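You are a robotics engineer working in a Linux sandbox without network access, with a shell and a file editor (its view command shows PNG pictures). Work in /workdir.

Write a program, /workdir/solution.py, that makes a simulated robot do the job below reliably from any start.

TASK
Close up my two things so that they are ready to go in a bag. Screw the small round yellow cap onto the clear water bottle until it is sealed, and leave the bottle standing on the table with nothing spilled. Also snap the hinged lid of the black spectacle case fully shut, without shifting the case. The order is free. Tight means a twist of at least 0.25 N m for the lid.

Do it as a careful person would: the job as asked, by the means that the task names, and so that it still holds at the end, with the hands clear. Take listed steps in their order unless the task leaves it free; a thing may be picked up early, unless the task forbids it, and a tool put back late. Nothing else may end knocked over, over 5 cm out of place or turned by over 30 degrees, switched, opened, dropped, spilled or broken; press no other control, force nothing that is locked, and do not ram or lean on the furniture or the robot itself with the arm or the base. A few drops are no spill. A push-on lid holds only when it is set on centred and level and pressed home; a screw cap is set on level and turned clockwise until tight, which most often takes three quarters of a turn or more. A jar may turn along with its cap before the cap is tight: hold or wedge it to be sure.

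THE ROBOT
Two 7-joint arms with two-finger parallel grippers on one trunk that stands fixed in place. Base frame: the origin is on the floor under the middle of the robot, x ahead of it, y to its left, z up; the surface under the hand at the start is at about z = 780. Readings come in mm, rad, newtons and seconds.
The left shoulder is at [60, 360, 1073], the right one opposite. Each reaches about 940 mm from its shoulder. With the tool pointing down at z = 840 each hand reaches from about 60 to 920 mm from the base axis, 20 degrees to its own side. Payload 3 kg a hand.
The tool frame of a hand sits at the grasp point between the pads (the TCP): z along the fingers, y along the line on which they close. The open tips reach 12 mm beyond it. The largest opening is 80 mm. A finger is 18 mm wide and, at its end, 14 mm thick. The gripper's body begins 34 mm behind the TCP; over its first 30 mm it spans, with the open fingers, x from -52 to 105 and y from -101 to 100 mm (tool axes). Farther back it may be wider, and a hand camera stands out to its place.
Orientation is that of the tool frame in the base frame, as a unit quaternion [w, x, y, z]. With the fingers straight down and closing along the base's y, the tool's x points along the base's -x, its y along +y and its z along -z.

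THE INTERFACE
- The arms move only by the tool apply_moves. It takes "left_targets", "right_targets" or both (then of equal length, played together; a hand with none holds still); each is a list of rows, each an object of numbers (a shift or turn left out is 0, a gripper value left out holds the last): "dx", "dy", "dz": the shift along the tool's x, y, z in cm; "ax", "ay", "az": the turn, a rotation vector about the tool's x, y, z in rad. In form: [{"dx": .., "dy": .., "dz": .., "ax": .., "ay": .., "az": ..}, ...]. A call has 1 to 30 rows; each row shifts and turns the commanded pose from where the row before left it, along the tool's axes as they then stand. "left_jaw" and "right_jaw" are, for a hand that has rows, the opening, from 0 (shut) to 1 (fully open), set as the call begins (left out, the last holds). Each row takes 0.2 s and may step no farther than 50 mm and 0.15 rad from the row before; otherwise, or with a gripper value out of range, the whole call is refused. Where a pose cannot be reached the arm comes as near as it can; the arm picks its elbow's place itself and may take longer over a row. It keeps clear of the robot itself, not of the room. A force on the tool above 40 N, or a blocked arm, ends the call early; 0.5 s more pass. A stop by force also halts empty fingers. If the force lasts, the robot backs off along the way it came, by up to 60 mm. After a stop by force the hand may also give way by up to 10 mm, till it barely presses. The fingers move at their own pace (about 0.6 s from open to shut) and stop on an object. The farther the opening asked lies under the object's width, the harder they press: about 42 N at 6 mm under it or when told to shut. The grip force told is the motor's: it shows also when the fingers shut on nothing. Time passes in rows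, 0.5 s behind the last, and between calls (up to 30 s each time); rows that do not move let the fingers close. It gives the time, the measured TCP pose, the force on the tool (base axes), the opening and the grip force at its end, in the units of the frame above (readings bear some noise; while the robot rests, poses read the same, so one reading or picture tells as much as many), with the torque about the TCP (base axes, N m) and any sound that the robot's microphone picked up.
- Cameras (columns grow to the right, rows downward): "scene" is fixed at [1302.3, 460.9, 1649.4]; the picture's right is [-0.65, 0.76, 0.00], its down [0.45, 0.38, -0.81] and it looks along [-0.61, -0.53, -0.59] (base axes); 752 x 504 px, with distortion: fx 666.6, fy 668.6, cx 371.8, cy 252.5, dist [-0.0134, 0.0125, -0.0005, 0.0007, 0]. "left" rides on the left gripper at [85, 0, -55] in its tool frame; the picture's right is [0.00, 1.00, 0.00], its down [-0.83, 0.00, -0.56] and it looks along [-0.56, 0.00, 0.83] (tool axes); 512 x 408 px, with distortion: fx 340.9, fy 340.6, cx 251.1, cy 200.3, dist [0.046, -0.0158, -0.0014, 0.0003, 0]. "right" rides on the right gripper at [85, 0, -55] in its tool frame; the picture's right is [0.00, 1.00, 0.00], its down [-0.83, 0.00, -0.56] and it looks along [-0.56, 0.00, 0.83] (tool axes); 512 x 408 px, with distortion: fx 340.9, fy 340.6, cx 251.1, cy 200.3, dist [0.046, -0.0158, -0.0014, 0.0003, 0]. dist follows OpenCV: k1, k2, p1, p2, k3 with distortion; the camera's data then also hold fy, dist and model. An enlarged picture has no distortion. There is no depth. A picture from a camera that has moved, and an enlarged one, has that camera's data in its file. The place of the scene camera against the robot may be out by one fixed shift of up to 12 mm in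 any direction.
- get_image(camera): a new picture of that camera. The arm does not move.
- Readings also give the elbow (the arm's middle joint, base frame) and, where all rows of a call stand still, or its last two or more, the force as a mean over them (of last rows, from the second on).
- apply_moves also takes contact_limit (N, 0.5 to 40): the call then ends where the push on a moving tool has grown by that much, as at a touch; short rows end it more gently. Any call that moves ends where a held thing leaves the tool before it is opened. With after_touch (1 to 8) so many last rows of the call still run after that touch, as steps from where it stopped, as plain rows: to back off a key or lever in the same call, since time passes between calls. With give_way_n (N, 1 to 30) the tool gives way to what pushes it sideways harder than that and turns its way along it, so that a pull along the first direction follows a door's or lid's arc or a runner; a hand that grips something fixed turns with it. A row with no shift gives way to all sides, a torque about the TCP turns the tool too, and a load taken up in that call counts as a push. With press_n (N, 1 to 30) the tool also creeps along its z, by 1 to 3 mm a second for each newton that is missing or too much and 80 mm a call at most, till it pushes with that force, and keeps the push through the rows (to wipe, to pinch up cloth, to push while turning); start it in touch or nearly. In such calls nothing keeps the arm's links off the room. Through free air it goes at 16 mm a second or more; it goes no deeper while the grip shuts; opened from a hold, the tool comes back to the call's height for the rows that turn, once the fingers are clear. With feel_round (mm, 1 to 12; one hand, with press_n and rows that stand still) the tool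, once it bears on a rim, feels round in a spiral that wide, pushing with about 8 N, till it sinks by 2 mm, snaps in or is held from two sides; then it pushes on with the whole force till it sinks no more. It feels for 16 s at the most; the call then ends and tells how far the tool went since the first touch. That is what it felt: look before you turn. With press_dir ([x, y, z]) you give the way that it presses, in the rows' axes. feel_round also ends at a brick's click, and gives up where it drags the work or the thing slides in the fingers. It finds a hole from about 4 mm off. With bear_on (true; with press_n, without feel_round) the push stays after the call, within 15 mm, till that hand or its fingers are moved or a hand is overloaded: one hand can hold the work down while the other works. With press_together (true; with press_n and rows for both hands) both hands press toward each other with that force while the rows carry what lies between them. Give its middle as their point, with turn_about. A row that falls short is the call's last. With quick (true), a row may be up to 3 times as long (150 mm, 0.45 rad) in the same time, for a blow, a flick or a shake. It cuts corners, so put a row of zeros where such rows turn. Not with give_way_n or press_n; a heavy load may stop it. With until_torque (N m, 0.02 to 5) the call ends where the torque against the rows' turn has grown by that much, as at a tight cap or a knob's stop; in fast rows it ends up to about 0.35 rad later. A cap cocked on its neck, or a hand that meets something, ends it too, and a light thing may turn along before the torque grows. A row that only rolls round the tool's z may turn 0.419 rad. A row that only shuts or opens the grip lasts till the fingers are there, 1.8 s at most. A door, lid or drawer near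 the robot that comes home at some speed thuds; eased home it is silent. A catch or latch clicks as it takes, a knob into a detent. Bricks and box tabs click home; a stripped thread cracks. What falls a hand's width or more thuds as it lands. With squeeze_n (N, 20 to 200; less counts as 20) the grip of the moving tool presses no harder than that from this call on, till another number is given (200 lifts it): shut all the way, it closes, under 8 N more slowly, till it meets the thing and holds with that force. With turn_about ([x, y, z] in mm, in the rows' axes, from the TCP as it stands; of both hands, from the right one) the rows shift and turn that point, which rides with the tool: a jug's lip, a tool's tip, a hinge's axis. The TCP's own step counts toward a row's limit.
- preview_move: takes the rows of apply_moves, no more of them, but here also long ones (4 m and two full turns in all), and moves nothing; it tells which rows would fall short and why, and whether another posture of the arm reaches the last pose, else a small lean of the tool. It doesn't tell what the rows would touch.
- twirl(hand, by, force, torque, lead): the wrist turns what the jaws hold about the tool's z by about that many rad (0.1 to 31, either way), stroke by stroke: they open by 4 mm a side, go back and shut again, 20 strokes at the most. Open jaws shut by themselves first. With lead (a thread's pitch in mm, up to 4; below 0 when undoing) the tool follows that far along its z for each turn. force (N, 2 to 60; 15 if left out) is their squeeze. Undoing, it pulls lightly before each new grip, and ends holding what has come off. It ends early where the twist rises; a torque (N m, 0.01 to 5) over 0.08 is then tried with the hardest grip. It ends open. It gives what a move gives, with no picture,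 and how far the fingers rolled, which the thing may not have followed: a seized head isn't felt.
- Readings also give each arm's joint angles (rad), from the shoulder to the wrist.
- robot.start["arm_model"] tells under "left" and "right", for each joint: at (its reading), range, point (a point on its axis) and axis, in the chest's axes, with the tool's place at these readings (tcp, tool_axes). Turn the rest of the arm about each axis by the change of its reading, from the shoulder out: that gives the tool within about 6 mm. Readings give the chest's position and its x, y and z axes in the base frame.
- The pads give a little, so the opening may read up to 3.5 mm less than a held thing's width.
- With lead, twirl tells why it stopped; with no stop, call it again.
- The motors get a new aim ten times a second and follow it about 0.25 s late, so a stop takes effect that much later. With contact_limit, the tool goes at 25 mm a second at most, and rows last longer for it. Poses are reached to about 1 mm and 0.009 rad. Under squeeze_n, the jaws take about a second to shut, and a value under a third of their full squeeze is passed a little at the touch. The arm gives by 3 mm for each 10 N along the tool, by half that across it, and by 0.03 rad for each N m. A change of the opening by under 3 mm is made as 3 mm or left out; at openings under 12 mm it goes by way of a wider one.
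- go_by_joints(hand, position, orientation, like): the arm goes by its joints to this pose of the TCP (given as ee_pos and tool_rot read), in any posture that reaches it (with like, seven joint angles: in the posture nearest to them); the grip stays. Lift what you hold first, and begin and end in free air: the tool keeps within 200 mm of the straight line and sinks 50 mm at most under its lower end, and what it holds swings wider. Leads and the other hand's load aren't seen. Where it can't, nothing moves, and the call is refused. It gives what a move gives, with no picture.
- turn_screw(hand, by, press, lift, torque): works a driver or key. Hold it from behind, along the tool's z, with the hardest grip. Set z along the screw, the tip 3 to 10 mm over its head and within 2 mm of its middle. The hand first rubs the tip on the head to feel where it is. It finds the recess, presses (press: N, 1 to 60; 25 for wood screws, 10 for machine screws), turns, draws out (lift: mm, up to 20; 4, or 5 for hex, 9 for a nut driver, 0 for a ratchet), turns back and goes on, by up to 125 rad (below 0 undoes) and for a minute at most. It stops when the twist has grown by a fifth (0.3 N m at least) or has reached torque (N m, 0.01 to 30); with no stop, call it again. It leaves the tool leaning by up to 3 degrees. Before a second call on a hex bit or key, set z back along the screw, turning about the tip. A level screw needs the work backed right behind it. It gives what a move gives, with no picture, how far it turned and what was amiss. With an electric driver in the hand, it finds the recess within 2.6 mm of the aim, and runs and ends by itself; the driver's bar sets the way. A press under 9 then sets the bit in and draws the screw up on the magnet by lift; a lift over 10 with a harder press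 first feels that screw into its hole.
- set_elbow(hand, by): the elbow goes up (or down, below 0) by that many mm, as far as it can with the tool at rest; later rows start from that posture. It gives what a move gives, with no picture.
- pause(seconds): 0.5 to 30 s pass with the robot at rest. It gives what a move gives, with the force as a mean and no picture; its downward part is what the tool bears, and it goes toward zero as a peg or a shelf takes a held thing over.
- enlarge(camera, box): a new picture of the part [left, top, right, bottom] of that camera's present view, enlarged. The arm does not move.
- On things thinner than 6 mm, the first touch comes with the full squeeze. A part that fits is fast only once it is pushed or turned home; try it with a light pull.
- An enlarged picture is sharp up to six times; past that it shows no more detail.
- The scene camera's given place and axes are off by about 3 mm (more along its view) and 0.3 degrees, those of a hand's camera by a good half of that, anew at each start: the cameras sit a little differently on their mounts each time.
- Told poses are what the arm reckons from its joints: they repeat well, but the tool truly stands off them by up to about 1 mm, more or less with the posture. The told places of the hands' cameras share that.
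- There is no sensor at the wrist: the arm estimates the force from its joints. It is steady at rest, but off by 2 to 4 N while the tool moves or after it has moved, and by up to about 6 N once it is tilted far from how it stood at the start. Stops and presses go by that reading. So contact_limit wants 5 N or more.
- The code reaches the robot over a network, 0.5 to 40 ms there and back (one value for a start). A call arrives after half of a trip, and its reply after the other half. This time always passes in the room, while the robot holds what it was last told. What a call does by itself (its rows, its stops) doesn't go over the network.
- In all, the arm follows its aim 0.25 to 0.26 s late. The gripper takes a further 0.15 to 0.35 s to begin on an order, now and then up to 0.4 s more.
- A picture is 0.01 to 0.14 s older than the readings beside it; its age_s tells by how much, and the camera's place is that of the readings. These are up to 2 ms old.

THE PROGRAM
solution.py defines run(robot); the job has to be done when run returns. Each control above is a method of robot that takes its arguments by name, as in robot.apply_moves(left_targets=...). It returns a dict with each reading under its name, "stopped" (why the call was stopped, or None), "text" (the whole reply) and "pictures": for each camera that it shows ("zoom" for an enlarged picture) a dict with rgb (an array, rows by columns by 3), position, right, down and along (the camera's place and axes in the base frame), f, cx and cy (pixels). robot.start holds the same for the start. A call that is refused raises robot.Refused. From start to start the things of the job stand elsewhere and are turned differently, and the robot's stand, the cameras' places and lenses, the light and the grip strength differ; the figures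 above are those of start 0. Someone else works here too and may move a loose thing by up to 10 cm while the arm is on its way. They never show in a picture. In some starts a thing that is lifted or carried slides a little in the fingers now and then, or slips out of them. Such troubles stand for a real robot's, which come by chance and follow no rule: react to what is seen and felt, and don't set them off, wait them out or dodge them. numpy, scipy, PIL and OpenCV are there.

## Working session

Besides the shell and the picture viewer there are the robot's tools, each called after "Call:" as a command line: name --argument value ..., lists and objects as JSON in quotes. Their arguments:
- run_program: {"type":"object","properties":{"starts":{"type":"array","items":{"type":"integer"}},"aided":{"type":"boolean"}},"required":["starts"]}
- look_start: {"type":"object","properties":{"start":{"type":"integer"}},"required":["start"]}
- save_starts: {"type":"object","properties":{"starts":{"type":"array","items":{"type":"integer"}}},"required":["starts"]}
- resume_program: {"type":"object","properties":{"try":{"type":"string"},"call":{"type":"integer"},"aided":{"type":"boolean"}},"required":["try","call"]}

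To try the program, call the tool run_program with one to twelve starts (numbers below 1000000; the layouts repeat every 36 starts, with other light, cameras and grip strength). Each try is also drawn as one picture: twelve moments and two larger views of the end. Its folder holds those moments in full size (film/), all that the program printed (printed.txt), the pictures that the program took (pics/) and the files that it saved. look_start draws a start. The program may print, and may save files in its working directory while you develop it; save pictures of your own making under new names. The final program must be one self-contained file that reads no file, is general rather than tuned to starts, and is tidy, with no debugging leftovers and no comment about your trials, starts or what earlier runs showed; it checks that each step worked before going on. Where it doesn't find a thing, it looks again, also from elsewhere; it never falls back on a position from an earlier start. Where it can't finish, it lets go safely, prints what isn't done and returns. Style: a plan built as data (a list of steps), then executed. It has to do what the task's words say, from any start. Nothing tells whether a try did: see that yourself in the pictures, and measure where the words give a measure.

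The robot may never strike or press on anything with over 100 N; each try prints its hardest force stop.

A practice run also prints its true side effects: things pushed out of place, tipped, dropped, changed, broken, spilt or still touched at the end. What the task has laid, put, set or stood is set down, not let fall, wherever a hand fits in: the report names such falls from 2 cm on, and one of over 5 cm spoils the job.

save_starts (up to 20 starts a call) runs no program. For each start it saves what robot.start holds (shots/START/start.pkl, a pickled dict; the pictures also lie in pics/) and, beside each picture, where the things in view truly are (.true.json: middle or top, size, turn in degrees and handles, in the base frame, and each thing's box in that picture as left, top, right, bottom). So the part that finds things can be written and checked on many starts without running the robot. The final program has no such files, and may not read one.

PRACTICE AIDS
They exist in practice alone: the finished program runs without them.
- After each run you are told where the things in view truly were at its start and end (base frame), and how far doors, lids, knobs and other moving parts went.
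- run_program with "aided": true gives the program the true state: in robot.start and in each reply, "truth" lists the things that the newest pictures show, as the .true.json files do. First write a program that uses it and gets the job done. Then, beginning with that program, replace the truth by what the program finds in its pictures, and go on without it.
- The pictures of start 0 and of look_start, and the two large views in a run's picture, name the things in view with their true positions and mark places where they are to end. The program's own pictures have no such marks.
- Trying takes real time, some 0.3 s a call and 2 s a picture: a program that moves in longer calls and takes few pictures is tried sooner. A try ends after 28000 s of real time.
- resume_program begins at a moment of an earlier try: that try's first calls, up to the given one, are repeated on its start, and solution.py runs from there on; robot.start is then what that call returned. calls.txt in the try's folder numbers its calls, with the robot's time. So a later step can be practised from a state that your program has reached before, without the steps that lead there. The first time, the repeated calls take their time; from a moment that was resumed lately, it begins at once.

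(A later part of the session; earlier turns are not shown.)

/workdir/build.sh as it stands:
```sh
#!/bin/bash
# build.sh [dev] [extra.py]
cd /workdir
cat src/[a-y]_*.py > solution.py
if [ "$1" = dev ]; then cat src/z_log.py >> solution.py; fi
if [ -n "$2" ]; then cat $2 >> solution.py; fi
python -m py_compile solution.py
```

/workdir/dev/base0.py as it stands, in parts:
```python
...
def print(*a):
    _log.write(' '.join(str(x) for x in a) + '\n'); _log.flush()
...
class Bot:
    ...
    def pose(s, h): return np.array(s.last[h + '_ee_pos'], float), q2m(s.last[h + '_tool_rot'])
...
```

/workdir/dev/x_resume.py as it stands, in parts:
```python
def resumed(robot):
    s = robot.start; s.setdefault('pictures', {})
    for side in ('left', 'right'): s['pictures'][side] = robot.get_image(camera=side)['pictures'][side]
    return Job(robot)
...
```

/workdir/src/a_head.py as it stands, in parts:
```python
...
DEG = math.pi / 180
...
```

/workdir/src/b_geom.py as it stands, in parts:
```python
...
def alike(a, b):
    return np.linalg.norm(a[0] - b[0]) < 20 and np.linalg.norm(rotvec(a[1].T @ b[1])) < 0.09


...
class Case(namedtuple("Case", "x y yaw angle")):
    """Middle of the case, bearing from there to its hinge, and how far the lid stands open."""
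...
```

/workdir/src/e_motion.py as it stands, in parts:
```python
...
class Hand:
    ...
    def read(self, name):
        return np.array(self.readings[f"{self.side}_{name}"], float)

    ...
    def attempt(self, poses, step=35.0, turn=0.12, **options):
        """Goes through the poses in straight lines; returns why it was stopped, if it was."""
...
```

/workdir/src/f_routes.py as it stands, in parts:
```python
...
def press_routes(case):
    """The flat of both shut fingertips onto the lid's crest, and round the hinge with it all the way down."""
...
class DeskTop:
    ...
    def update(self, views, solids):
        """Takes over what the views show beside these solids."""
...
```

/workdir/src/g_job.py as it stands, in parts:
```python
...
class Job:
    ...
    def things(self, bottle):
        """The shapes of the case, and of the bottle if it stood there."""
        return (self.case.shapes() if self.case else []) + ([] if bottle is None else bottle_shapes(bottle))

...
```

```bash
cd /workdir && grep -n "def swing_routes" -A95 src/f_routes.py; cat src/z_log.py
```

```text
163:def swing_routes(case, place):
164-    """Ways to bring the lid low and leave the case at this place."""
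165-    goals = [Case(place.x, place.y, case.yaw, min(case.angle, end * DEG)) for end in (54, 60)]
166-    return [swing_route(case, goal, roll, along, lead * DEG) for goal in goals for roll in (1, -1)
167-            for along in (0, 25, -25) for lead in (0, 3, 6, 9, 12, 16, 22, 30) if case.angle - lead * DEG >= goal.angle]
168-
169-
170-def press_tools(case):
171-    """(tilt, rotation) of tools that close across the hinge, upright or leaning towards it."""
172-    return [(tilt * DEG, tool(case.yaw, tilt * DEG, roll * DEG)) for tilt in (0, 8, 16, 24, 32) for roll in (90, -90)]
173-
174-
175-def press_routes(case):
176-    """The flat of both shut fingertips onto the lid's crest, and round the hinge with it all the way down."""
177-    routes = []
178-    for tilt, R in press_tools(case):
179-        tips = [case.on_lid(*LID_CREST, angle=angle) + (10 * angle - 3.5) * case.lid_axes(-tilt)[:, 0]
180-                for angle in np.linspace(case.angle, 0, 13)]
181-        arc = [backed((tip, R), FINGERTIP) for tip in tips]
182-        routes.append(Route(7 * tilt, [*way_in(backed(arc[0], 4)), *arc]))
183-    return routes
184-
185-
186-def slide_routes(case):
187-    """The shut fingertips to just over the flat of the shut lid."""
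188-    return [Route(7 * tilt, way_in(backed((case.on_lid(*LID_FLAT, angle=0.0), R), FINGERTIP + 4 + 14 * tilt)))
189-            for tilt, R in press_tools(case)]
190-
191-
192-# ---------------------------------------------------------------- the desk top
193-
194-class DeskTop:
195-    """A map of the bare wood, on which the bottle may stand or be carried."""
196-
197-    CELL = 4.0
198-
199-    def __init__(self):
200-        self.grid = desk_grid(self.CELL, TABLE)
201-        self.places = self.grid.reshape(-1, 3)[:, :2]
202-        self.bare, self.covered = np.zeros((2, *self.grid.shape[:2]), bool)
203-
204-    def update(self, views, solids):
205-        """Takes over what the views show beside these solids."""
206-        shown, covered = np.zeros_like(self.bare), np.zeros_like(self.bare)
207-        for view in views:
208-            pixels = view.project(self.grid)
209-            clear = view.sample(cv2.erode(view.without(solids).clear, np.ones((7, 7))), pixels) > 0.9
210-            shown |= clear
211-            covered |= clear & (view.sample(view.maps["wood"], pixels) < 0.5)
212-        _, patches, stats, _ = cv2.connectedComponentsWithStats(covered.astype(np.uint8))
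213-        covered &= stats[patches, cv2.CC_STAT_AREA] > 5
214-        self.bare, self.covered = np.where(shown, [~covered, covered], [self.bare, self.covered])
215-
216-    def distance(self, xy):
217-        return np.hypot(self.grid[..., 0] - xy[0], self.grid[..., 1] - xy[1])
218-
219-    def free(self, xy, radius):
220-        """Takes the desk under a thing of this radius as bare, and what the thing hides close by."""
221-        distance = self.distance(xy)
222-        self.bare |= (distance < radius + 12) | ((distance < 2.6 * radius) & ~self.covered)
223-
224-    def clutter(self, xy):
225-        """Low shapes on what lies on the desk near this place."""
226-        covered = np.maximum.accumulate(self.bare, axis=0) & self.covered & (self.distance(xy) < 240)
227-        return [ball(place, 26) for place in self.grid[::7, ::7][covered[::7, ::7]]]
228-
229-    def room(self, shapes):
230-        """For each cell, how far it is from the desk's edge, from other things and from the shapes."""
231-        room = cv2.distanceTransform(np.pad(self.bare, 1).astype(np.uint8), cv2.DIST_L2, 5)[1:-1, 1:-1] * self.CELL
232-        return np.minimum.reduce([room] + [distance_to(shapes, self.grid + z * UP) for z in range(10, 130, 20)])
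233-
234-    def best(self, scores, count):
235-        """The cells of the lowest finite scores, well apart."""
236-        scores, cells = scores.copy(), []
237-        while len(cells) < count and np.isfinite(scores.min()):
238-            cells.append(int(np.argmin(scores)))
239-            scores[self.distance(self.places[cells[-1]]) < 35] = np.inf
240-        return cells
241-
242-    def spots(self, arm, near, shapes):
243-        """Bare places near that one, within the arm's easy reach, that a straight way over the desk leads to."""
244-        room = self.room(shapes)
245-        scores = 3 * np.maximum(0, self.distance(arm.shoulder) - 700) + self.distance(near) / 2 - 2 * np.minimum(room, 90)
246-        spots = self.places[self.best(np.where(room > 50, scores, np.inf), 30)]
247-        ways = [room.flat[[np.argmin(self.distance(xy)) for xy in np.linspace(near[:2], spot, 12)]] for spot in spots]
248-        return [spot for spot, way in zip(spots, ways) if way.min() >= min(35, way[0] - 2)][:5]
249-
250-    def paths(self, start, room, allowed):
251-        """The cost of carrying the bottle to each cell, and a function that gives the path there."""
252-        cells = np.arange(room.size).reshape(room.shape)
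253-        first = int(np.argmin(self.distance(start)))
254-        allowed = allowed & (room >= min(BOTTLE_RADIUS + 5, room.flat[first] - 1))
255-        toll = (1 + (np.maximum(0, BOTTLE_RADIUS + 35 - room) / 8) ** 2).ravel()
256-        edges = []
257-        for step in ((0, 1), (1, 0), (1, 1), (1, -1), (1, 2), (2, 1), (1, -2), (2, -1)):
258-            both = allowed & np.roll(allowed, step, (0, 1))
# ---------------------------------------------------------------- DEV
import builtins, pickle
np.set_printoptions(precision=1, suppress=True, linewidth=200)
_log = open('log.txt', 'w')
def log(*a):
    _log.write(' '.join(str(x) for x in a) + '\n'); _log.flush()
def print(*a):
    log('PRINT', *a); builtins.print(*a)
def things(reply):
    t = reply.get('truth') or []
    return {x['name']: x for x in (t.get('things', []) if isinstance(t, dict) else t)}
def extra(reply):
    return [l for l in reply['text'].split('\n') if l and not l.startswith(('left_', 'right_', 'chest', 'right joints', 'left joints', 'time_s'))]
_sag = sag
def sag(*a):
    r = _sag(*a); log('     sag', r if r is None else round(r, 1)); return r
_wind = Job.wind_cap
def _w(self, hand):
    r = _wind(self, hand); log('     wound', r); return r
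Job.wind_cap = _w
_call = Hand.call
def _logged(self, name, **kw):
    try: r = _call(self, name, **kw)
    except Setback as e:
        log('  !!', e); raise
    log('  %6.1f' % r['time_s'], self.side[0], name, {k: (len(v) if 'targets' in k else v) for k, v in kw.items() if k not in ('position', 'orientation', 'like', 'hand')},
        'tcp', self.pose[0], 'w', self.width, 'g', self.read('grip_force'), 'F', self.read('ft_force'), 'q', np.round(self.posture, 2).tolist(), 'Tz', r['left_torque'][2], r['right_torque'][2], *extra(r))
    return r
Hand.call = _logged
import time as _time, traceback
def _truth(reply):
    T = things(reply); o = []
    for n, k in (('water bottle', 'B'), ('lid', 'cap'), ('spectacle case', 'case'), ('spectacle case lid', 'L')):
        if n in T: o.append('%s %s' % (k, [T[n][a] for a in ('centre', 'yaw', 'tilt', 'now') if a in T[n]]))
    return ' '.join(o)
_look = Job.look
def _l(self, *a):
    t = _time.process_time(); r = _look(self, *a)
    log('  LOOK', a, 'missing', r[1], 'case', self.case and np.array(self.case) / [1, 1, DEG, DEG], 'bottle', self.bottle, 'cap', self.cap and np.array(self.cap) / [1, 1, 1, DEG, DEG], 'cpu %.1f' % (_time.process_time() - t))
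    return r
Job.look = _l
_elook = Eyes.look
def _el(self, hand):
    r = self.robot.get_image(camera=hand.side)
    if r.get('truth'): log('     truth', hand.side[0], _truth(r))
    return self.develop(hand, r['pictures'][hand.side])
Eyes.look = _el
def _wrap(step):
    def act(job):
        log('STEP', step.words); _now[0] = step.words; t = _time.process_time()
        try: step.act(job)
        except Setback: raise
        except Exception:
            log('EXC', traceback.format_exc()); builtins.print('EXC'); raise
        finally: log('  cpu %.1f' % (_time.process_time() - t))
    return step._replace(act=act)
PLAN = [_wrap(s) for s in PLAN]

class _Proxy:
    def __init__(self, robot):
        self._r, self.n, self.start, self.Refused = robot, 0, robot.start, robot.Refused
        self.recs, self.T = [], {}
    def __getattr__(self, name):
        def call(**kw):
            self.n += 1
            r = getattr(self._r, name)(**kw)
            if r.get('truth'): self.T.update(things(r))
            if name in ('get_image', 'enlarge'):
                self.recs.append(dict(n=self.n, name=name, cam=kw['camera'], step=_now[0], truth={k: self.T[k] for k in ('water bottle', 'lid', 'spectacle case', 'spectacle case lid') if k in self.T},
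                                      fresh=list(things(r)), hands={h.side: (h.pose, h.width, h.posture) for h in _job[0].hands} if _job else None))
                pickle.dump(self.recs, open('recs.pkl', 'wb'))
            return r
        return call
_job, _now = [], ['']
_init = Job.__init__
def _i(self, robot):
    _init(self, _Proxy(robot)); _job.append(self)
Job.__init__ = _i
```

```bash
cd /workdir && ls runs | tail -8; for d in runs/079_*; do echo $d; grep -E "STEP|truth|LOOK" $d/log.txt | sed -E 's/B \[.*\] (cap|case)/\1/' | cut -c1-190 | head -30; done | head -120; sed -n 135,168p src/f_routes.py
```

```text
078_start3076
078_start3081
078_start3083
079_start3033
079_start3045
079_start3047
079_start3052
079_start3071
runs/079_start3033
STEP find the things
     truth l B [[616.0, 81.0, 886.0], -115.0, 0] L [[765.0, 266.0, 848.0], 100.0]
     truth r B [[616.0, 81.0, 886.0], -115.0, 0] L [[765.0, 266.0, 848.0], 100.0]
  LOOK ('bottle', 'case', 'cap') missing [] case [685.7 266.3  -0.   99.4] bottle [614.   82.3] cap [686.4  13.9 786.5   0.    0. ] cpu 1.9
STEP make room to work
STEP bring the lid forward
     truth l case [[690.0, 266.0, 790.0], -90.0, 0] L [[765.0, 266.0, 848.0], 100.0]
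     truth r case [[690.0, 266.0, 790.0], -90.0, 0] L [[765.0, 266.0, 848.0], 100.0]
  LOOK ('case', 'bottle') missing [] case [688.7 266.6  -0.  100.7] bottle [612.7  77.9] cap [686.4  13.9 786.5   0.    0. ] cpu 0.2
     truth l case [[690.0, 266.0, 790.0], -90.0, 0] L [[765.0, 266.0, 848.0], 100.0]
     truth r case [[690.0, 266.0, 790.0], -90.0, 0] L [[765.0, 266.0, 848.0], 100.0]
  LOOK ('case',) missing [] case [688.7 265.2  -0.5 100.4] bottle [612.7  77.9] cap [686.4  13.9 786.5   0.    0. ] cpu 0.2
     truth l B [[616.0, 81.0, 886.0], -115.0, 0] L [[722.0, 267.0, 851.0], 54.1]
     truth r B [[616.0, 81.0, 886.0], -115.0, 0] L [[722.0, 267.0, 851.0], 54.1]
  LOOK ('case',) missing [] case [684.8 267.    0.1  53.9] bottle [612.7  77.9] cap [686.4  13.9 786.5   0.    0. ] cpu 0.1
STEP snap the lid shut
     truth l case [[689.0, 267.0, 790.0], -90.0, 0] L [[722.0, 267.0, 851.0], 54.1]
     truth r case [[689.0, 267.0, 790.0], -90.0, 0] L [[722.0, 267.0, 851.0], 54.1]
  LOOK ('case', 'bottle') missing [] case [687.7 267.4   0.6  53.1] bottle [615.6  82.2] cap [686.4  13.9 786.5   0.    0. ] cpu 0.2
     truth l case [[689.0, 267.0, 790.0], -90.0, 0] L [[722.0, 267.0, 851.0], 54.1]
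     truth r case [[689.0, 267.0, 790.0], -90.0, 0] L [[722.0, 267.0, 851.0], 54.1]
  LOOK ('case',) missing [] case [688.2 266.4   0.8  53.1] bottle [615.6  82.2] cap [686.4  13.9 786.5   0.    0. ] cpu 0.1
     truth l B [[616.0, 81.0, 886.0], -115.0, 0] L [[692.0, 266.0, 817.0], -0.0]
     truth r B [[616.0, 81.0, 886.0], -115.0, 0] L [[692.0, 266.0, 817.0], -0.0]
  LOOK ('case',) missing [] case [686.9 262.3  -0.3   0. ] bottle [615.6  82.2] cap [686.4  13.9 786.5   0.    0. ] cpu 0.2
runs/079_start3045
STEP find the things
     truth l B [[705.0, -121.0, 886.0], -77.0, 0] L [[815.0, 245.0, 848.0], 100.0]
     truth r B [[705.0, -121.0, 886.0], -77.0, 0] L [[815.0, 245.0, 848.0], 100.0]
  LOOK ('bottle', 'case', 'cap') missing [] case [736.5 245.6  -0.2 100.1] bottle [ 701.6 -120.9] cap [735.5  -5.3 786.5   0.    0. ] cpu 2.3
STEP make room to work
STEP bring the lid forward
     truth l case [[740.0, 245.0, 790.0], -90.0, 0] L [[815.0, 245.0, 848.0], 100.0]
     truth r case [[740.0, 245.0, 790.0], -90.0, 0] L [[815.0, 245.0, 848.0], 100.0]
  LOOK ('case', 'bottle') missing [] case [739.7 245.2   0.2 100.9] bottle [ 701.3 -121.1] cap [735.5  -5.3 786.5   0.    0. ] cpu 1.5
     truth l case [[740.0, 245.0, 790.0], -90.0, 0] L [[815.0, 245.0, 848.0], 100.0]
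     truth r case [[740.0, 245.0, 790.0], -90.0, 0] L [[815.0, 245.0, 848.0], 100.0]
  LOOK ('case',) missing [] case [739.9 246.2   0.1 100.7] bottle [ 701.3 -121.1] cap [735.5  -5.3 786.5   0.    0. ] cpu 1.4
     truth l B [[705.0, -121.0, 886.0], -77.0, 0] L [[775.0, 245.0, 851.0], 54.1]
     truth r B [[705.0, -121.0, 886.0], -77.0, 0] L [[775.0, 245.0, 851.0], 54.1]
  LOOK ('case',) missing [] case [737.4 246.   -0.7  51.5] bottle [ 701.3 -121.1] cap [735.5  -5.3 786.5   0.    0. ] cpu 0.2
STEP snap the lid shut
     truth l case [[741.0, 245.0, 790.0], -90.0, 0] L [[775.0, 245.0, 851.0], 54.1]
     truth r case [[741.0, 245.0, 790.0], -90.0, 0] L [[775.0, 245.0, 851.0], 54.1]
  LOOK ('case', 'bottle') missing [] case [742.  243.7   0.1  49.8] bottle [ 701.4 -121.1] cap [735.5  -5.3 786.5   0.    0. ] cpu 1.5
     truth l case [[741.0, 245.0, 790.0], -90.0, 0] L [[775.0, 245.0, 851.0], 54.1]
     truth r case [[741.0, 245.0, 790.0], -90.0, 0] L [[775.0, 245.0, 851.0], 54.1]
  LOOK ('case',) missing [] case [741.9 243.1   0.7  49.7] bottle [ 701.4 -121.1] cap [735.5  -5.3 786.5   0.    0. ] cpu 1.3
     truth l B [[705.0, -121.0, 886.0], -77.0, 0] L [[748.0, 245.0, 817.0], -0.0]
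     truth r B [[705.0, -121.0, 886.0], -77.0, 0] L [[748.0, 245.0, 817.0], -0.0]
  LOOK ('case',) missing [] case [744.5 243.5  -1.    0. ] bottle [ 701.4 -121.1] cap [735.5  -5.3 786.5   0.    0. ] cpu 0.1
runs/079_start3047
STEP find the things
     truth l B [[631.0, -152.0, 886.0], -8.0, 0] L [[815.0, 19.0, 848.0], 100.0]
     truth r B [[631.0, -152.0, 886.0], -8.0, 0] L [[815.0, 19.0, 848.0], 100.0]
  LOOK ('bottle', 'case', 'cap') missing [] case [737.2  19.3   0.1  99. ] bottle [ 627.1 -153.6] cap [ 736.  -232.5  786.5    0.     0. ] cpu 2.3
STEP make room to work
STEP bring the lid forward
     truth l case [[740.0, 19.0, 790.0], -90.0, 0] L [[815.0, 19.0, 848.0], 100.0]
     truth r case [[740.0, 19.0, 790.0], -90.0, 0] L [[815.0, 19.0, 848.0], 100.0]
  LOOK ('case', 'bottle') missing [] case [738.9  21.2   0.  100.2] bottle [ 627.1 -153.4] cap [ 736.  -232.5  786.5    0.     0. ] cpu 1.4
     truth l case [[740.0, 19.0, 790.0], -90.0, 0] L [[815.0, 19.0, 848.0], 100.0]
     truth r case [[740.0, 19.0, 790.0], -90.0, 0] L [[815.0, 19.0, 848.0], 100.0]
  LOOK ('case',) missing [] case [739.3  20.4   0.2 100.9] bottle [ 627.1 -153.4] cap [ 736.  -232.5  786.5    0.     0. ] cpu 1.4
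     truth l B [[631.0, -152.0, 886.0], -8.0, 0] L [[773.0, 20.0, 852.0], 54.4]
     truth r B [[631.0, -152.0, 886.0], -8.0, 0] L [[773.0, 20.0, 852.0], 54.4]
  LOOK ('case',) missing [] case [735.7  19.9  -0.4  53.4] bottle [ 627.1 -153.4] cap [ 736.  -232.5  786.5    0.     0. ] cpu 0.1
STEP snap the lid shut
     truth l case [[739.0, 20.0, 790.0], -90.0, 0] L [[773.0, 20.0, 852.0], 54.4]
     truth r case [[739.0, 20.0, 790.0], -90.0, 0] L [[773.0, 20.0, 852.0], 54.4]
  LOOK ('case', 'bottle') missing [] case [738.7  18.7  -0.4  51.3] bottle [ 630.8 -149.8] cap [ 736.  -232.5  786.5    0.     0. ] cpu 1.5
     truth l case [[739.0, 20.0, 790.0], -90.0, 0] L [[773.0, 20.0, 852.0], 54.4]
     truth r case [[739.0, 20.0, 790.0], -90.0, 0] L [[773.0, 20.0, 852.0], 54.4]
  LOOK ('case',) missing [] case [738.7  18.2  -0.3  51.4] bottle [ 630.8 -149.8] cap [ 736.  -232.5  786.5    0.     0. ] cpu 1.5
     truth l B [[631.0, -152.0, 886.0], -8.0, 0] L [[746.0, 19.0, 817.0], -0.0]
     truth r B [[631.0, -152.0, 886.0], -8.0, 0] L [[746.0, 19.0, 817.0], -0.0]
  LOOK ('case',) missing [] case [742.   17.2   0.3   0. ] bottle [ 630.8 -149.8] cap [ 736.  -232.5  786.5    0.     0. ] cpu 0.1
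runs/079_start3052
STEP find the things
     truth l B [[702.0, -6.0, 886.0], -136.0, 0] L [[853.0, 150.0, 848.0], 100.0]
     truth r B [[702.0, -6.0, 886.0], -136.0, 0] L [[853.0, 150.0, 848.0], 100.0]
  LOOK ('bottle', 'case', 'cap') missing [] case [775.7 153.   -0.8 100.8] bottle [701.6  -7.2] cap [ 777.5 -101.   786.5    0.     0. ] cpu 2.1
STEP make room to work
STEP bring the lid forward
     truth l case [[778.0, 150.0, 790.0], -90.0, 0] L [[853.0, 150.0, 848.0], 100.0]
     truth r case [[778.0, 150.0, 790.0], -90.0, 0] L [[853.0, 150.0, 848.0], 100.0]
  LOOK ('case', 'bottle') missing [] case [778.9 151.8  -0.2 100.2] bottle [701.4  -7. ] cap [ 777.5 -101.   786.5    0.     0. ] cpu 0.2
     truth l case [[778.0, 150.0, 790.0], -90.0, 0] L [[853.0, 150.0, 848.0], 100.0]
     truth r case [[778.0, 150.0, 790.0], -90.0, 0] L [[853.0, 150.0, 848.0], 100.0]
  LOOK ('case',) missing [] case [778.7 149.7  -0.1 101.5] bottle [701.4  -7. ] cap [ 777.5 -101.   786.5    0.     0. ] cpu 0.2
     truth l B [[702.0, -6.0, 886.0], -136.0, 0] L [[814.0, 149.0, 852.0], 54.5]
     truth r B [[702.0, -6.0, 886.0], -136.0, 0] L [[814.0, 149.0, 852.0], 54.5]
  LOOK ('case',) missing [] case [777.  152.6  -1.7  53.7] bottle [701.4  -7. ] cap [ 777.5 -101.   786.5    0.     0. ] cpu 1.5
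STEP snap the lid shut
     truth l case [[780.0, 149.0, 790.0], -90.0, 0] L [[814.0, 149.0, 852.0], 54.5]
     truth r case [[780.0, 149.0, 790.0], -90.0, 0] L [[814.0, 149.0, 852.0], 54.5]
  LOOK ('case', 'bottle') missing [] case [782.7 150.4   0.   54. ] bottle [702.9  -3.5] cap [ 777.5 -101.   786.5    0.     0. ] cpu 0.2
     truth l case [[780.0, 149.0, 790.0], -90.0, 0] L [[814.0, 149.0, 852.0], 54.5]
     truth r case [[780.0, 149.0, 790.0], -90.0, 0] L [[814.0, 149.0, 852.0], 54.5]
  LOOK ('case',) missing [] case [780.3 150.2  -0.3  55.2] bottle [702.9  -3.5] cap [ 777.5 -101.   786.5    0.     0. ] cpu 0.2
     truth l B [[702.0, -6.0, 886.0], -136.0, 0] L [[784.0, 149.0, 817.0], -0.0]
     truth r B [[702.0, -6.0, 886.0], -136.0, 0] L [[784.0, 149.0, 817.0], -0.0]
  LOOK ('case',) missing [] case [779.3 148.5  -0.7   0. ] bottle [702.9  -3.5] cap [ 777.5 -101.   786.5    0.     0. ] cpu 0.1
runs/079_start3071
STEP find the things
     truth l B [[708.0, 29.0, 886.0], 140.0, 0] L [[780.0, 200.0, 848.0], 100.0]
     truth r B [[708.0, 29.0, 886.0], 140.0, 0] L [[780.0, 200.0, 848.0], 100.0]
  LOOK ('bottle', 'case', 'cap') missing [] case [702.1 200.8  -0.3  99.6] bottle [706.5  30.6] cap [702.5 -50.  786.5   0.    0. ] cpu 2.2
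STEP make room to work
STEP bring the lid forward
     truth l case [[705.0, 200.0, 790.0], -90.0, 0] L [[780.0, 200.0, 848.0], 100.0]
     truth r case [[705.0, 200.0, 790.0], -90.0, 0] L [[780.0, 200.0, 848.0], 100.0]
  LOOK ('case', 'bottle') missing [] case [705.3 200.    0.  100.6] bottle [704.7  28.5] cap [702.5 -50.  786.5   0.    0. ] cpu 1.5
     truth l case [[705.0, 200.0, 790.0], -90.0, 0] L [[780.0, 200.0, 848.0], 100.0]
     truth r case [[705.0, 200.0, 790.0], -90.0, 0] L [[780.0, 200.0, 848.0], 100.0]
  LOOK ('case',) missing [] case [705.  199.   -0.  100.9] bottle [704.7  28.5] cap [702.5 -50.  786.5   0.    0. ] cpu 1.2
     truth l B [[708.0, 29.0, 886.0], 140.0, 0] L [[738.0, 199.0, 852.0], 54.4]
     truth r B [[708.0, 29.0, 886.0], 140.0, 0] L [[738.0, 199.0, 852.0], 54.4]
  LOOK ('case',) missing [] case [701.  200.3  -0.   53.8] bottle [704.7  28.5] cap [702.5 -50.  786.5   0.    0. ] cpu 0.1
def screwed(pose, bottle, angle):
    """The pose turned clockwise about the bottle's axis, and down with the cap's thread."""
    turn, axis = rot(-angle * UP), point(bottle, 0)
    return axis + turn @ (pose[0] - axis) - CAP_PITCH * angle / (2 * math.pi) * UP, turn @ pose[1]


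def screw_routes(cap, hold, holding):
    """Onto the cap on the bottle and round by one stroke, with the fingers either side of the hand that holds."""
    routes = []
    for tilt, swivel, roll in itertools.product((0, 10, 20, 30), (0, -15, 15, -30, 30), (0.0, math.pi)):
        grip = cap_grip(cap, tool(bearing(hold[:, 2], (0, 0)) + STROKE / 2 + swivel * DEG, tilt * DEG, roll))
        stroke = [screwed(grip, cap, angle) for angle in np.linspace(0, STROKE, 4)]
        if all(fingers_fit(pose, holding) for pose in stroke):
            routes.append(Route(tilt / 15 + abs(swivel) / 60 + roll / 6, [*way_in(grip), *stroke[1:]]))
    return routes


def swing_route(case, goal, roll, along, lead):
    """Astride the lid's wall, round its hinge to the goal, and off it. Far out, the hand leads the lid a little."""
    side = np.array([[0, 0, 1], [roll, 0, 0], [0, roll, 0]], float)
    stages = [Case(*values) for values in np.linspace(case._replace(angle=case.angle - lead), goal, 10)]
    arc = [(stage.on_lid(*LID_PINCH, along), stage.lid_axes(stage.angle - LID_PINCH_SLOPE) @ side) for stage in stages]
    wall = case.on_lid(*LID_PINCH, along)
    grip = (point((wall + arc[0][0]) / 2, wall[2]), arc[0][1])
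    cost = lead / (3 * DEG) + abs(along) / 40 + max(0.0, goal.angle - 54 * DEG) / (6 * DEG)
    return Route(cost, [*way_in(grip), *arc, *way_out(arc[-1])])


def swing_routes(case, place):
    """Ways to bring the lid low and leave the case at this place."""
    goals = [Case(place.x, place.y, case.yaw, min(case.angle, end * DEG)) for end in (54, 60)]
    return [swing_route(case, goal, roll, along, lead * DEG) for goal in goals for roll in (1, -1)
            for along in (0, 25, -25) for lead in (0, 3, 6, 9, 12, 16, 22, 30) if case.angle - lead * DEG >= goal.angle]
```

```bash
cd /workdir; cat dev/x_resume.py; cat src/e_motion.py; sed -n '/STEP snap/,$p' runs/079_start3045/log.txt | grep -v truth | cut -c1-220
```

```text
def resumed(robot):
    s = robot.start; s.setdefault('pictures', {})
    for side in ('left', 'right'): s['pictures'][side] = robot.get_image(camera=side)['pictures'][side]
    return Job(robot)
_run0 = run
def go_on(job):
    globals()['Job'] = lambda robot: job
    _run0(None)
# ---------------------------------------------------------------- the hands

class Hand:
    """One arm of the robot: its readings, the pose it was last told, and its moves."""

    def __init__(self, side, robot, readings):
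        self.side, self.robot, self.readings = side, robot, readings
        self.arm = Arm(side, robot.start)
        self.aim = self.pose
        self.heard = ""

    def read(self, name):
        return np.array(self.readings[f"{self.side}_{name}"], float)

    @property
    def pose(self):
        return self.read("ee_pos"), Rotation.from_quat(np.roll(self.read("tool_rot"), -1)).as_matrix()

    @property
    def posture(self):
        return self.read("joint angles")

    @property
    def width(self):
        return float(self.read("width"))

    @property
    def downward(self):
        """Straight down, in the tool's axes."""
        return (-UP @ self.aim[1]).tolist()

    @property
    def looks_down(self):
        return (self.pose[1] @ CAMERA_AXIS)[2] < 0

    def call(self, name, **arguments):
        try:
            reply = getattr(self.robot, name)(**arguments)
        except self.robot.Refused as refusal:
            raise Refusal(f"{name} was refused: {refusal}") from refusal
        self.readings.update(reply)
        self.heard += "".join(line for line in reply["text"].splitlines() if "heard" in line)
        return reply

    def play(self, rows, **options):
        reply = self.call("apply_moves", **{f"{self.side}_targets": rows}, **options)
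        if reply["stopped"] or "press_n" in options:
            self.aim = self.pose
        return reply["stopped"]

    def attempt(self, poses, step=35.0, turn=0.12, **options):
        """Goes through the poses in straight lines; returns why it was stopped, if it was."""
        way = [self.aim]
        for pose in poses:
            way += between(way[-1], pose, step, turn)
        for i in range(0, len(way) - 1, 30):
            part = way[i:i + 31]
            rows = [dict(zip(("dx", "dy", "dz", "ax", "ay", "az"),
                             map(float, [*(a[1].T @ (b[0] - a[0]) / 10), *rotvec(a[1].T @ b[1])])))
                    for a, b in zip(part, part[1:])]
            self.aim = part[-1]
            stopped = self.play(rows, **options)
            if stopped:
                return stopped
        return None

    def move(self, poses, within=7.0, **options):
        stopped = self.attempt(poses, **options)
        if not stopped and np.linalg.norm(self.pose[0] - self.aim[0]) > within:
            self.aim, stopped = self.pose, "it fell short"
        if stopped:
            raise Setback(f"the {self.side} hand was stopped: {stopped}")

    def open(self, width=FULL_OPENING):
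        self.play([{}], **{f"{self.side}_jaw": width / FULL_OPENING})

    def grip(self, force, width=0.0):
        """Closes towards that width with no more than that force; returns the width it comes to."""
        self.play([{}], **{f"{self.side}_jaw": width / FULL_OPENING}, squeeze_n=force)
        return self.width

    def swing(self, pose, posture):
        """Goes by the joints, through free air."""
        quaternion = np.roll(Rotation.from_matrix(pose[1]).as_quat(), 1)
        reply = self.call("go_by_joints", hand=self.side, position=pose[0].tolist(),
                          orientation=quaternion.tolist(), like=posture.tolist())
        self.aim = self.pose
        if reply["stopped"]:
            raise Setback(f"the {self.side} arm was stopped: {reply['stopped']}")


STEP snap the lid shut
    36.3 l apply_moves {'left_targets': 1, 'left_jaw': 0.0} tcp [ 450.   275.2 1299.9] w 0.0 g 28.0 F [-0.8 -1.6  0.2] q [0.22, -0.57, -0.02, 2.08, 0.04, 1.46, -0.3] Tz -0.05 0.22
    38.9 l go_by_joints {} tcp [ 753.6  246.  1068.2] w 0.0 g 28.3 F [ 0.4  0.7 -0.1] q [0.16, 0.5, 0.01, 1.37, -0.01, 1.27, -1.41] Tz -0.23 0.16
  LOOK ('case', 'bottle') missing [] case [742.  243.7   0.1  49.8] bottle [ 701.4 -121.1] cap [735.5  -5.3 786.5   0.    0. ] cpu 1.5
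    42.1 l apply_moves {'left_targets': 5} tcp [755.5 243.1 956.4] w 0.0 g 27.4 F [-0.3  0.3  0.6] q [0.15, 0.59, 0.02, 1.51, -0.01, 1.03, -1.4] Tz -0.2 0.24
  LOOK ('case',) missing [] case [741.9 243.1   0.7  49.7] bottle [ 701.4 -121.1] cap [735.5  -5.3 786.5   0.    0. ] cpu 1.3
    44.8 l apply_moves {'left_targets': 4} tcp [755.4 243.9 901.1] w 0.0 g 27.7 F [ 0.5 -0.1  1.1] q [0.15, 0.66, 0.02, 1.54, -0.02, 0.94, -1.4] Tz -0.03 0.2
    50.3 l apply_moves {'left_targets': 25} tcp [697.4 243.2 834.5] w 0.0 g 28.2 F [ 0.8 -0.7  1.8] q [0.15, 0.62, 0.03, 1.83, -0.03, 0.7, -1.38] Tz -0.1 0.18 heard: click
    51.6 l apply_moves {'left_targets': 4, 'press_n': 8, 'press_dir': [4.924946776673661e-20, -8.088743437123852e-20, 1.0000000000000002]} tcp [698.  243.2 834. ] w 0.0 g 28.2 F [ 0.4 -1.   6.3] q [0.15, 0.62, 0.03, 1.83
    53.8 l apply_moves {'left_targets': 8} tcp [ 697.5  243.3 1065.4] w 0.0 g 28.0 F [ 0.  -0.9 -0.2] q [0.13, 0.31, 0.06, 1.67, -0.02, 1.16, -1.38] Tz -0.14 0.2
    55.1 l apply_moves {'left_targets': 1, 'left_jaw': 1.0} tcp [ 697.6  243.2 1064.1] w 79.6 g 0.1 F [ 0.  -1.   0.5] q [0.13, 0.31, 0.06, 1.67, -0.02, 1.16, -1.38] Tz -0.07 0.19
    57.3 l go_by_joints {} tcp [ 449.4  274.8 1300.7] w 79.6 g 0.0 F [-0.1 -1.7  0.3] q [0.22, -0.57, -0.02, 2.08, 0.04, 1.46, -0.3] Tz -0.08 0.12
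  LOOK ('case',) missing [] case [744.5 243.5  -1.    0. ] bottle [ 701.4 -121.1] cap [735.5  -5.3 786.5   0.    0. ] cpu 0.1
  cpu 3.2
PRINT Not done: the bottle is not sealed.
```

```bash
cd /workdir && tail -18 runs/079_start3045/calls.txt | cut -c1-120; tail -16 runs/079_start3052/calls.txt | cut -c1-120; grep -n "class Case" -A32 src/*.py | cut -c1-170; sed -n '/STEP snap/,$p' runs/079_start3052/log.txt | grep -v truth | cut -c1-200
```

```text
22 33.9 s get_image
23 34.0 s get_image
24 36.3 s apply_moves
25 38.9 s go_by_joints
26 38.9 s get_image
27 39.0 s get_image
28 39.0 s enlarge
29 42.1 s apply_moves
30 42.1 s get_image
31 42.1 s get_image
32 44.8 s apply_moves
33 50.3 s apply_moves
34 51.6 s apply_moves
35 53.8 s apply_moves
36 55.1 s apply_moves
37 57.3 s go_by_joints
38 57.4 s get_image
39 57.4 s get_image
23 28.9 s apply_moves
24 31.6 s go_by_joints
25 31.6 s get_image
26 31.6 s get_image
27 31.7 s enlarge
28 33.4 s apply_moves
29 33.4 s get_image
30 33.4 s get_image
31 34.9 s apply_moves
32 40.4 s apply_moves
33 41.7 s apply_moves
34 43.8 s apply_moves
35 45.3 s apply_moves
36 47.6 s go_by_joints
37 47.6 s get_image
38 47.7 s get_image
src/b_geom.py:105:class Case(namedtuple("Case", "x y yaw angle")):
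src/b_geom.py-106-    """Middle of the case, bearing from there to its hinge, and how far the lid stands open."""
src/b_geom.py-107-
src/b_geom.py-108-    @property
src/b_geom.py-109-    def axes(self):
src/b_geom.py-110-        """Columns: towards the hinge, along the hinge, up."""
src/b_geom.py-111-        return rot([0, 0, self.yaw])
src/b_geom.py-112-
src/b_geom.py-113-    @property
src/b_geom.py-114-    def hinge(self):
src/b_geom.py-115-        return point(self, TABLE + CASE_HALF_HEIGHT) + HINGE_BACK * self.axes[:, 0]
src/b_geom.py-116-
src/b_geom.py-117-    def lid_axes(self, angle=None):
src/b_geom.py-118-        return self.axes @ rot([0, self.angle if angle is None else angle, 0])
src/b_geom.py-119-
src/b_geom.py-120-    def on_lid(self, out, over, along=0.0, angle=None):
src/b_geom.py-121-        return self.hinge + self.lid_axes(angle) @ [-out, along, over]
src/b_geom.py-122-
src/b_geom.py-123-    def shapes(self):
src/b_geom.py-124-        half = np.array([CASE_WIDTH, CASE_LENGTH, CASE_HALF_HEIGHT]) / 2 - 8
src/b_geom.py-125-        return [Shape(point(self, TABLE + CASE_HALF_HEIGHT / 2), self.axes, half, 8),
src/b_geom.py-126-                Shape(self.on_lid(HINGE_BACK, CASE_HALF_HEIGHT / 2), self.lid_axes(), half, 8)]
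src/b_geom.py-127-
src/b_geom.py-128-
STEP snap the lid shut
    28.9 l apply_moves {'left_targets': 1, 'left_jaw': 0.0} tcp [ 450.4  275.2 1300.3] w 0.0 g 19.8 F [2.4 0.9 1.4] q [0.23, -0.57, -0.03, 2.08, 0.04, 1.46, -0.3] Tz -0.18 0.13
    31.6 l go_by_joints {} tcp [ 787.3  152.3 1068.3] w 0.0 g 19.6 F [2.2 2.  1.8] q [0.23, 0.61, 0.08, 1.23, -0.09, 1.16, -1.27] Tz -0.12 0.03
  LOOK ('case', 'bottle') missing [] case [782.7 150.4   0.   54. ] bottle [702.9  -3.5] cap [ 777.5 -101.   786.5    0.     0. ] cpu 0.2
    33.4 l apply_moves {'left_targets': 5} tcp [792.6 150.8 958.9] w 0.0 g 20.3 F [ 0.4 -0.9  1.5] q [0.23, 0.72, 0.07, 1.34, -0.1, 0.96, -1.24] Tz 0.05 0.02
  LOOK ('case',) missing [] case [780.3 150.2  -0.3  55.2] bottle [702.9  -3.5] cap [ 777.5 -101.   786.5    0.     0. ] cpu 0.2
    34.9 l apply_moves {'left_targets': 4} tcp [800.3 150.6 904.9] w 0.0 g 20.0 F [0.1 0.8 1.1] q [0.23, 0.81, 0.07, 1.32, -0.12, 0.89, -1.23] Tz -0.05 0.0
    40.4 l apply_moves {'left_targets': 25} tcp [736.  150.4 834.4] w 0.0 g 19.6 F [2.  1.1 2. ] q [0.25, 0.73, 0.07, 1.66, -0.14, 0.62, -1.17] Tz -0.04 -0.01 heard: click
    41.7 l apply_moves {'left_targets': 4, 'press_n': 8, 'press_dir': [2.313959069694074e-17, -0.13917310096006544, 0.9902680687415703]} tcp [736.1 150.4 833.9] w 0.0 g 20.2 F [2.5 1.6 7.1] q [0.25, 0
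    43.8 l apply_moves {'left_targets': 8} tcp [ 727.5  150.4 1063.6] w 0.0 g 20.1 F [ 1.8  0.6 -0.7] q [0.22, 0.41, 0.12, 1.57, -0.1, 1.05, -1.21] Tz -0.01 -0.02
    45.3 l apply_moves {'left_targets': 1, 'left_jaw': 1.0} tcp [ 728.2  150.5 1064. ] w 80.0 g 0.1 F [ 1.5  0.9 -0.6] q [0.22, 0.41, 0.12, 1.56, -0.1, 1.05, -1.21] Tz 0.0 -0.03
    47.6 l go_by_joints {} tcp [ 449.9  275.7 1300.4] w 80.0 g 0.0 F [ 4.1 -0.2  0.6] q [0.22, -0.57, -0.03, 2.08, 0.04, 1.46, -0.3] Tz -0.1 -0.2
  LOOK ('case',) missing [] case [779.3 148.5  -0.7   0. ] bottle [702.9  -3.5] cap [ 777.5 -101.   786.5    0.     0. ] cpu 0.1
  cpu 0.7
PRINT Not done: the bottle is not sealed.
```

```bash
cd /workdir && cat > /tmp/x6.py <<'EOF'

exec_extra = None
def run(robot):
    job = resumed(robot); hand = job.left
    case = Case(741.9, 243.1, 0.7*DEG, 49.7*DEG)
    poses = [r for r in press_routes(case) if alike(r.poses[2], hand.pose)][0].poses
    def tr(tag):
        T = {}
        for cam in ('left', 'scene'):
            T.update(things(robot.get_image(camera=cam)))
        c, l = T.get('spectacle case'), T.get('spectacle case lid')
        print(tag, hand.pose[0], hand.read('ft_force'), c and (c['centre'], c.get('tilt')), l and (l['centre'], l['now']))
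    tr('start')
    for i in range(3, len(poses)):
        hand.attempt([poses[i]], step=5); tr(i)
EOF
cat dev/x_resume.py /tmp/x6.py > /tmp/x6b.py; ./build.sh dev /tmp/x6b.py
```

```text
(no output)
```

Call:
resume_program --try "079_start3045" --call 32 --aided true

```text
start 3045: the program ran to its end; ended at 58 s after 43 calls; force stops 0; side effects: spectacle case lid is still touched; picture: runs/080_start3045/film.png
truly, at the start (base frame, mm): water bottle middle [705.0, -121.0, 886.0], turned -77.0 degrees; spectacle case lid middle [815.0, 245.0, 848.0], turned to 100.0 degrees (shut 0.0, open 100.0); spectacle case middle [740.0, 245.0, 790.0], turned -90.0 degrees
truly, at the end (base frame, mm): water bottle middle [705.0, -121.0, 886.0], turned -77.0 degrees; spectacle case lid middle [750.0, 244.0, 817.0], turned to -0.0 degrees (shut 0.0, open 100.0); spectacle case middle [750.0, 244.0, 790.0], turned -90.0 degrees; lid middle [740.0, -5.0, 786.0], turned -90.0 degrees; left table drawer middle [798.0, 395.0, 657.0], slid to 0.0 (shut 0.0, open 330.0); poetry book cover middle [980.0, 317.0, 811.0], turned to -0.0 degrees (shut 0.0, open 180.0); book middle [980.0, 312.0, 795.0], turned -90.0 degrees; middle table drawer middle [798.0, -125.0, 657.0], slid to 0.0 (shut 0.0, open 330.0); book label middle [1132.0, 300.0, 780.0], turned -90.0 degrees
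truly, parts that move: spectacle case lid turns from 0 (shut) to 100 (open) degrees: 100 at the start, -0 to 100 on the way, -0 at the end; poetry book cover turns from 0 (shut) to 180 (open) degrees: -0 at the start, -0 to -0 on the way, -0 at the end; left table drawer slides from 0 (shut) to 330 (open) mm: 0 at the start, 0 to 0 on the way, 0 at the end; middle table drawer slides from 0 (shut) to 330 (open) mm: 0 at the start, 0 to 0 on the way, 0 at the end
start [755.1 243.9 901. ] [ 0.5 -0.1  1.1] ([742.0, 245.0, 790.0], 0) ([774.0, 246.0, 851.0], 53.1)
3 [755.2 242.9 899.6] [-0.1  0.3  5. ] ([742.0, 245.0, 791.0], 0) ([775.0, 245.0, 851.0], 52.7)
4 [748.5 242.4 894.5] [1.  0.1 2.6] ([745.0, 245.0, 790.0], 0) ([772.0, 245.0, 849.0], 46.1)
5 [742.  242.3 889.6] [ 1.2 -0.9  0.1] ([747.0, 245.0, 790.0], 0) ([770.0, 245.0, 846.0], 40.6)
6 [736.4 242.4 886. ] [ 0.9 -0.3 -0.2] ([747.0, 245.0, 790.0], 0) ([767.0, 245.0, 844.0], 37.1)
7 [731.  241.7 881.3] [ 0.7 -0.4  0.4] ([747.0, 245.0, 790.0], 0) ([764.0, 245.0, 842.0], 32.9)
8 [725.5 242.5 876.2] [-0.2 -0.2  0.1] ([748.0, 245.0, 790.0], 0) ([761.0, 245.0, 839.0], 28.8)
9 [719.7 242.1 870.9] [1.1 0.1 1.1] ([748.0, 245.0, 790.0], 0) ([759.0, 245.0, 837.0], 24.5)
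10 [714.9 241.6 865.7] [0.7 0.2 2. ] ([748.0, 245.0, 790.0], 0) ([757.0, 245.0, 834.0], 20.5)
11 [710.9 241.8 859.7] [ 0.3 -0.4  1.7] ([748.0, 245.0, 790.0], 0) ([755.0, 245.0, 831.0], 16.3)
12 [707.  242.1 853.7] [ 0.2 -0.2  1.8] ([748.0, 245.0, 790.0], 0) ([753.0, 245.0, 827.0], 12.3)
13 [703.3 241.5 847.7] [ 0.  -0.8  1.4] ([749.0, 245.0, 790.0], 0) ([751.0, 245.0, 824.0], 8.1)
14 [700.4 242.  841. ] [-0.6 -1.1  1.5] ([749.0, 245.0, 790.0], 0) ([750.0, 245.0, 821.0], 4.1)
15 [698.2 241.3 834.2] [-1.  -0.4  1.1] ([750.0, 244.0, 790.0], 0) ([750.0, 244.0, 817.0], -0.0)
```

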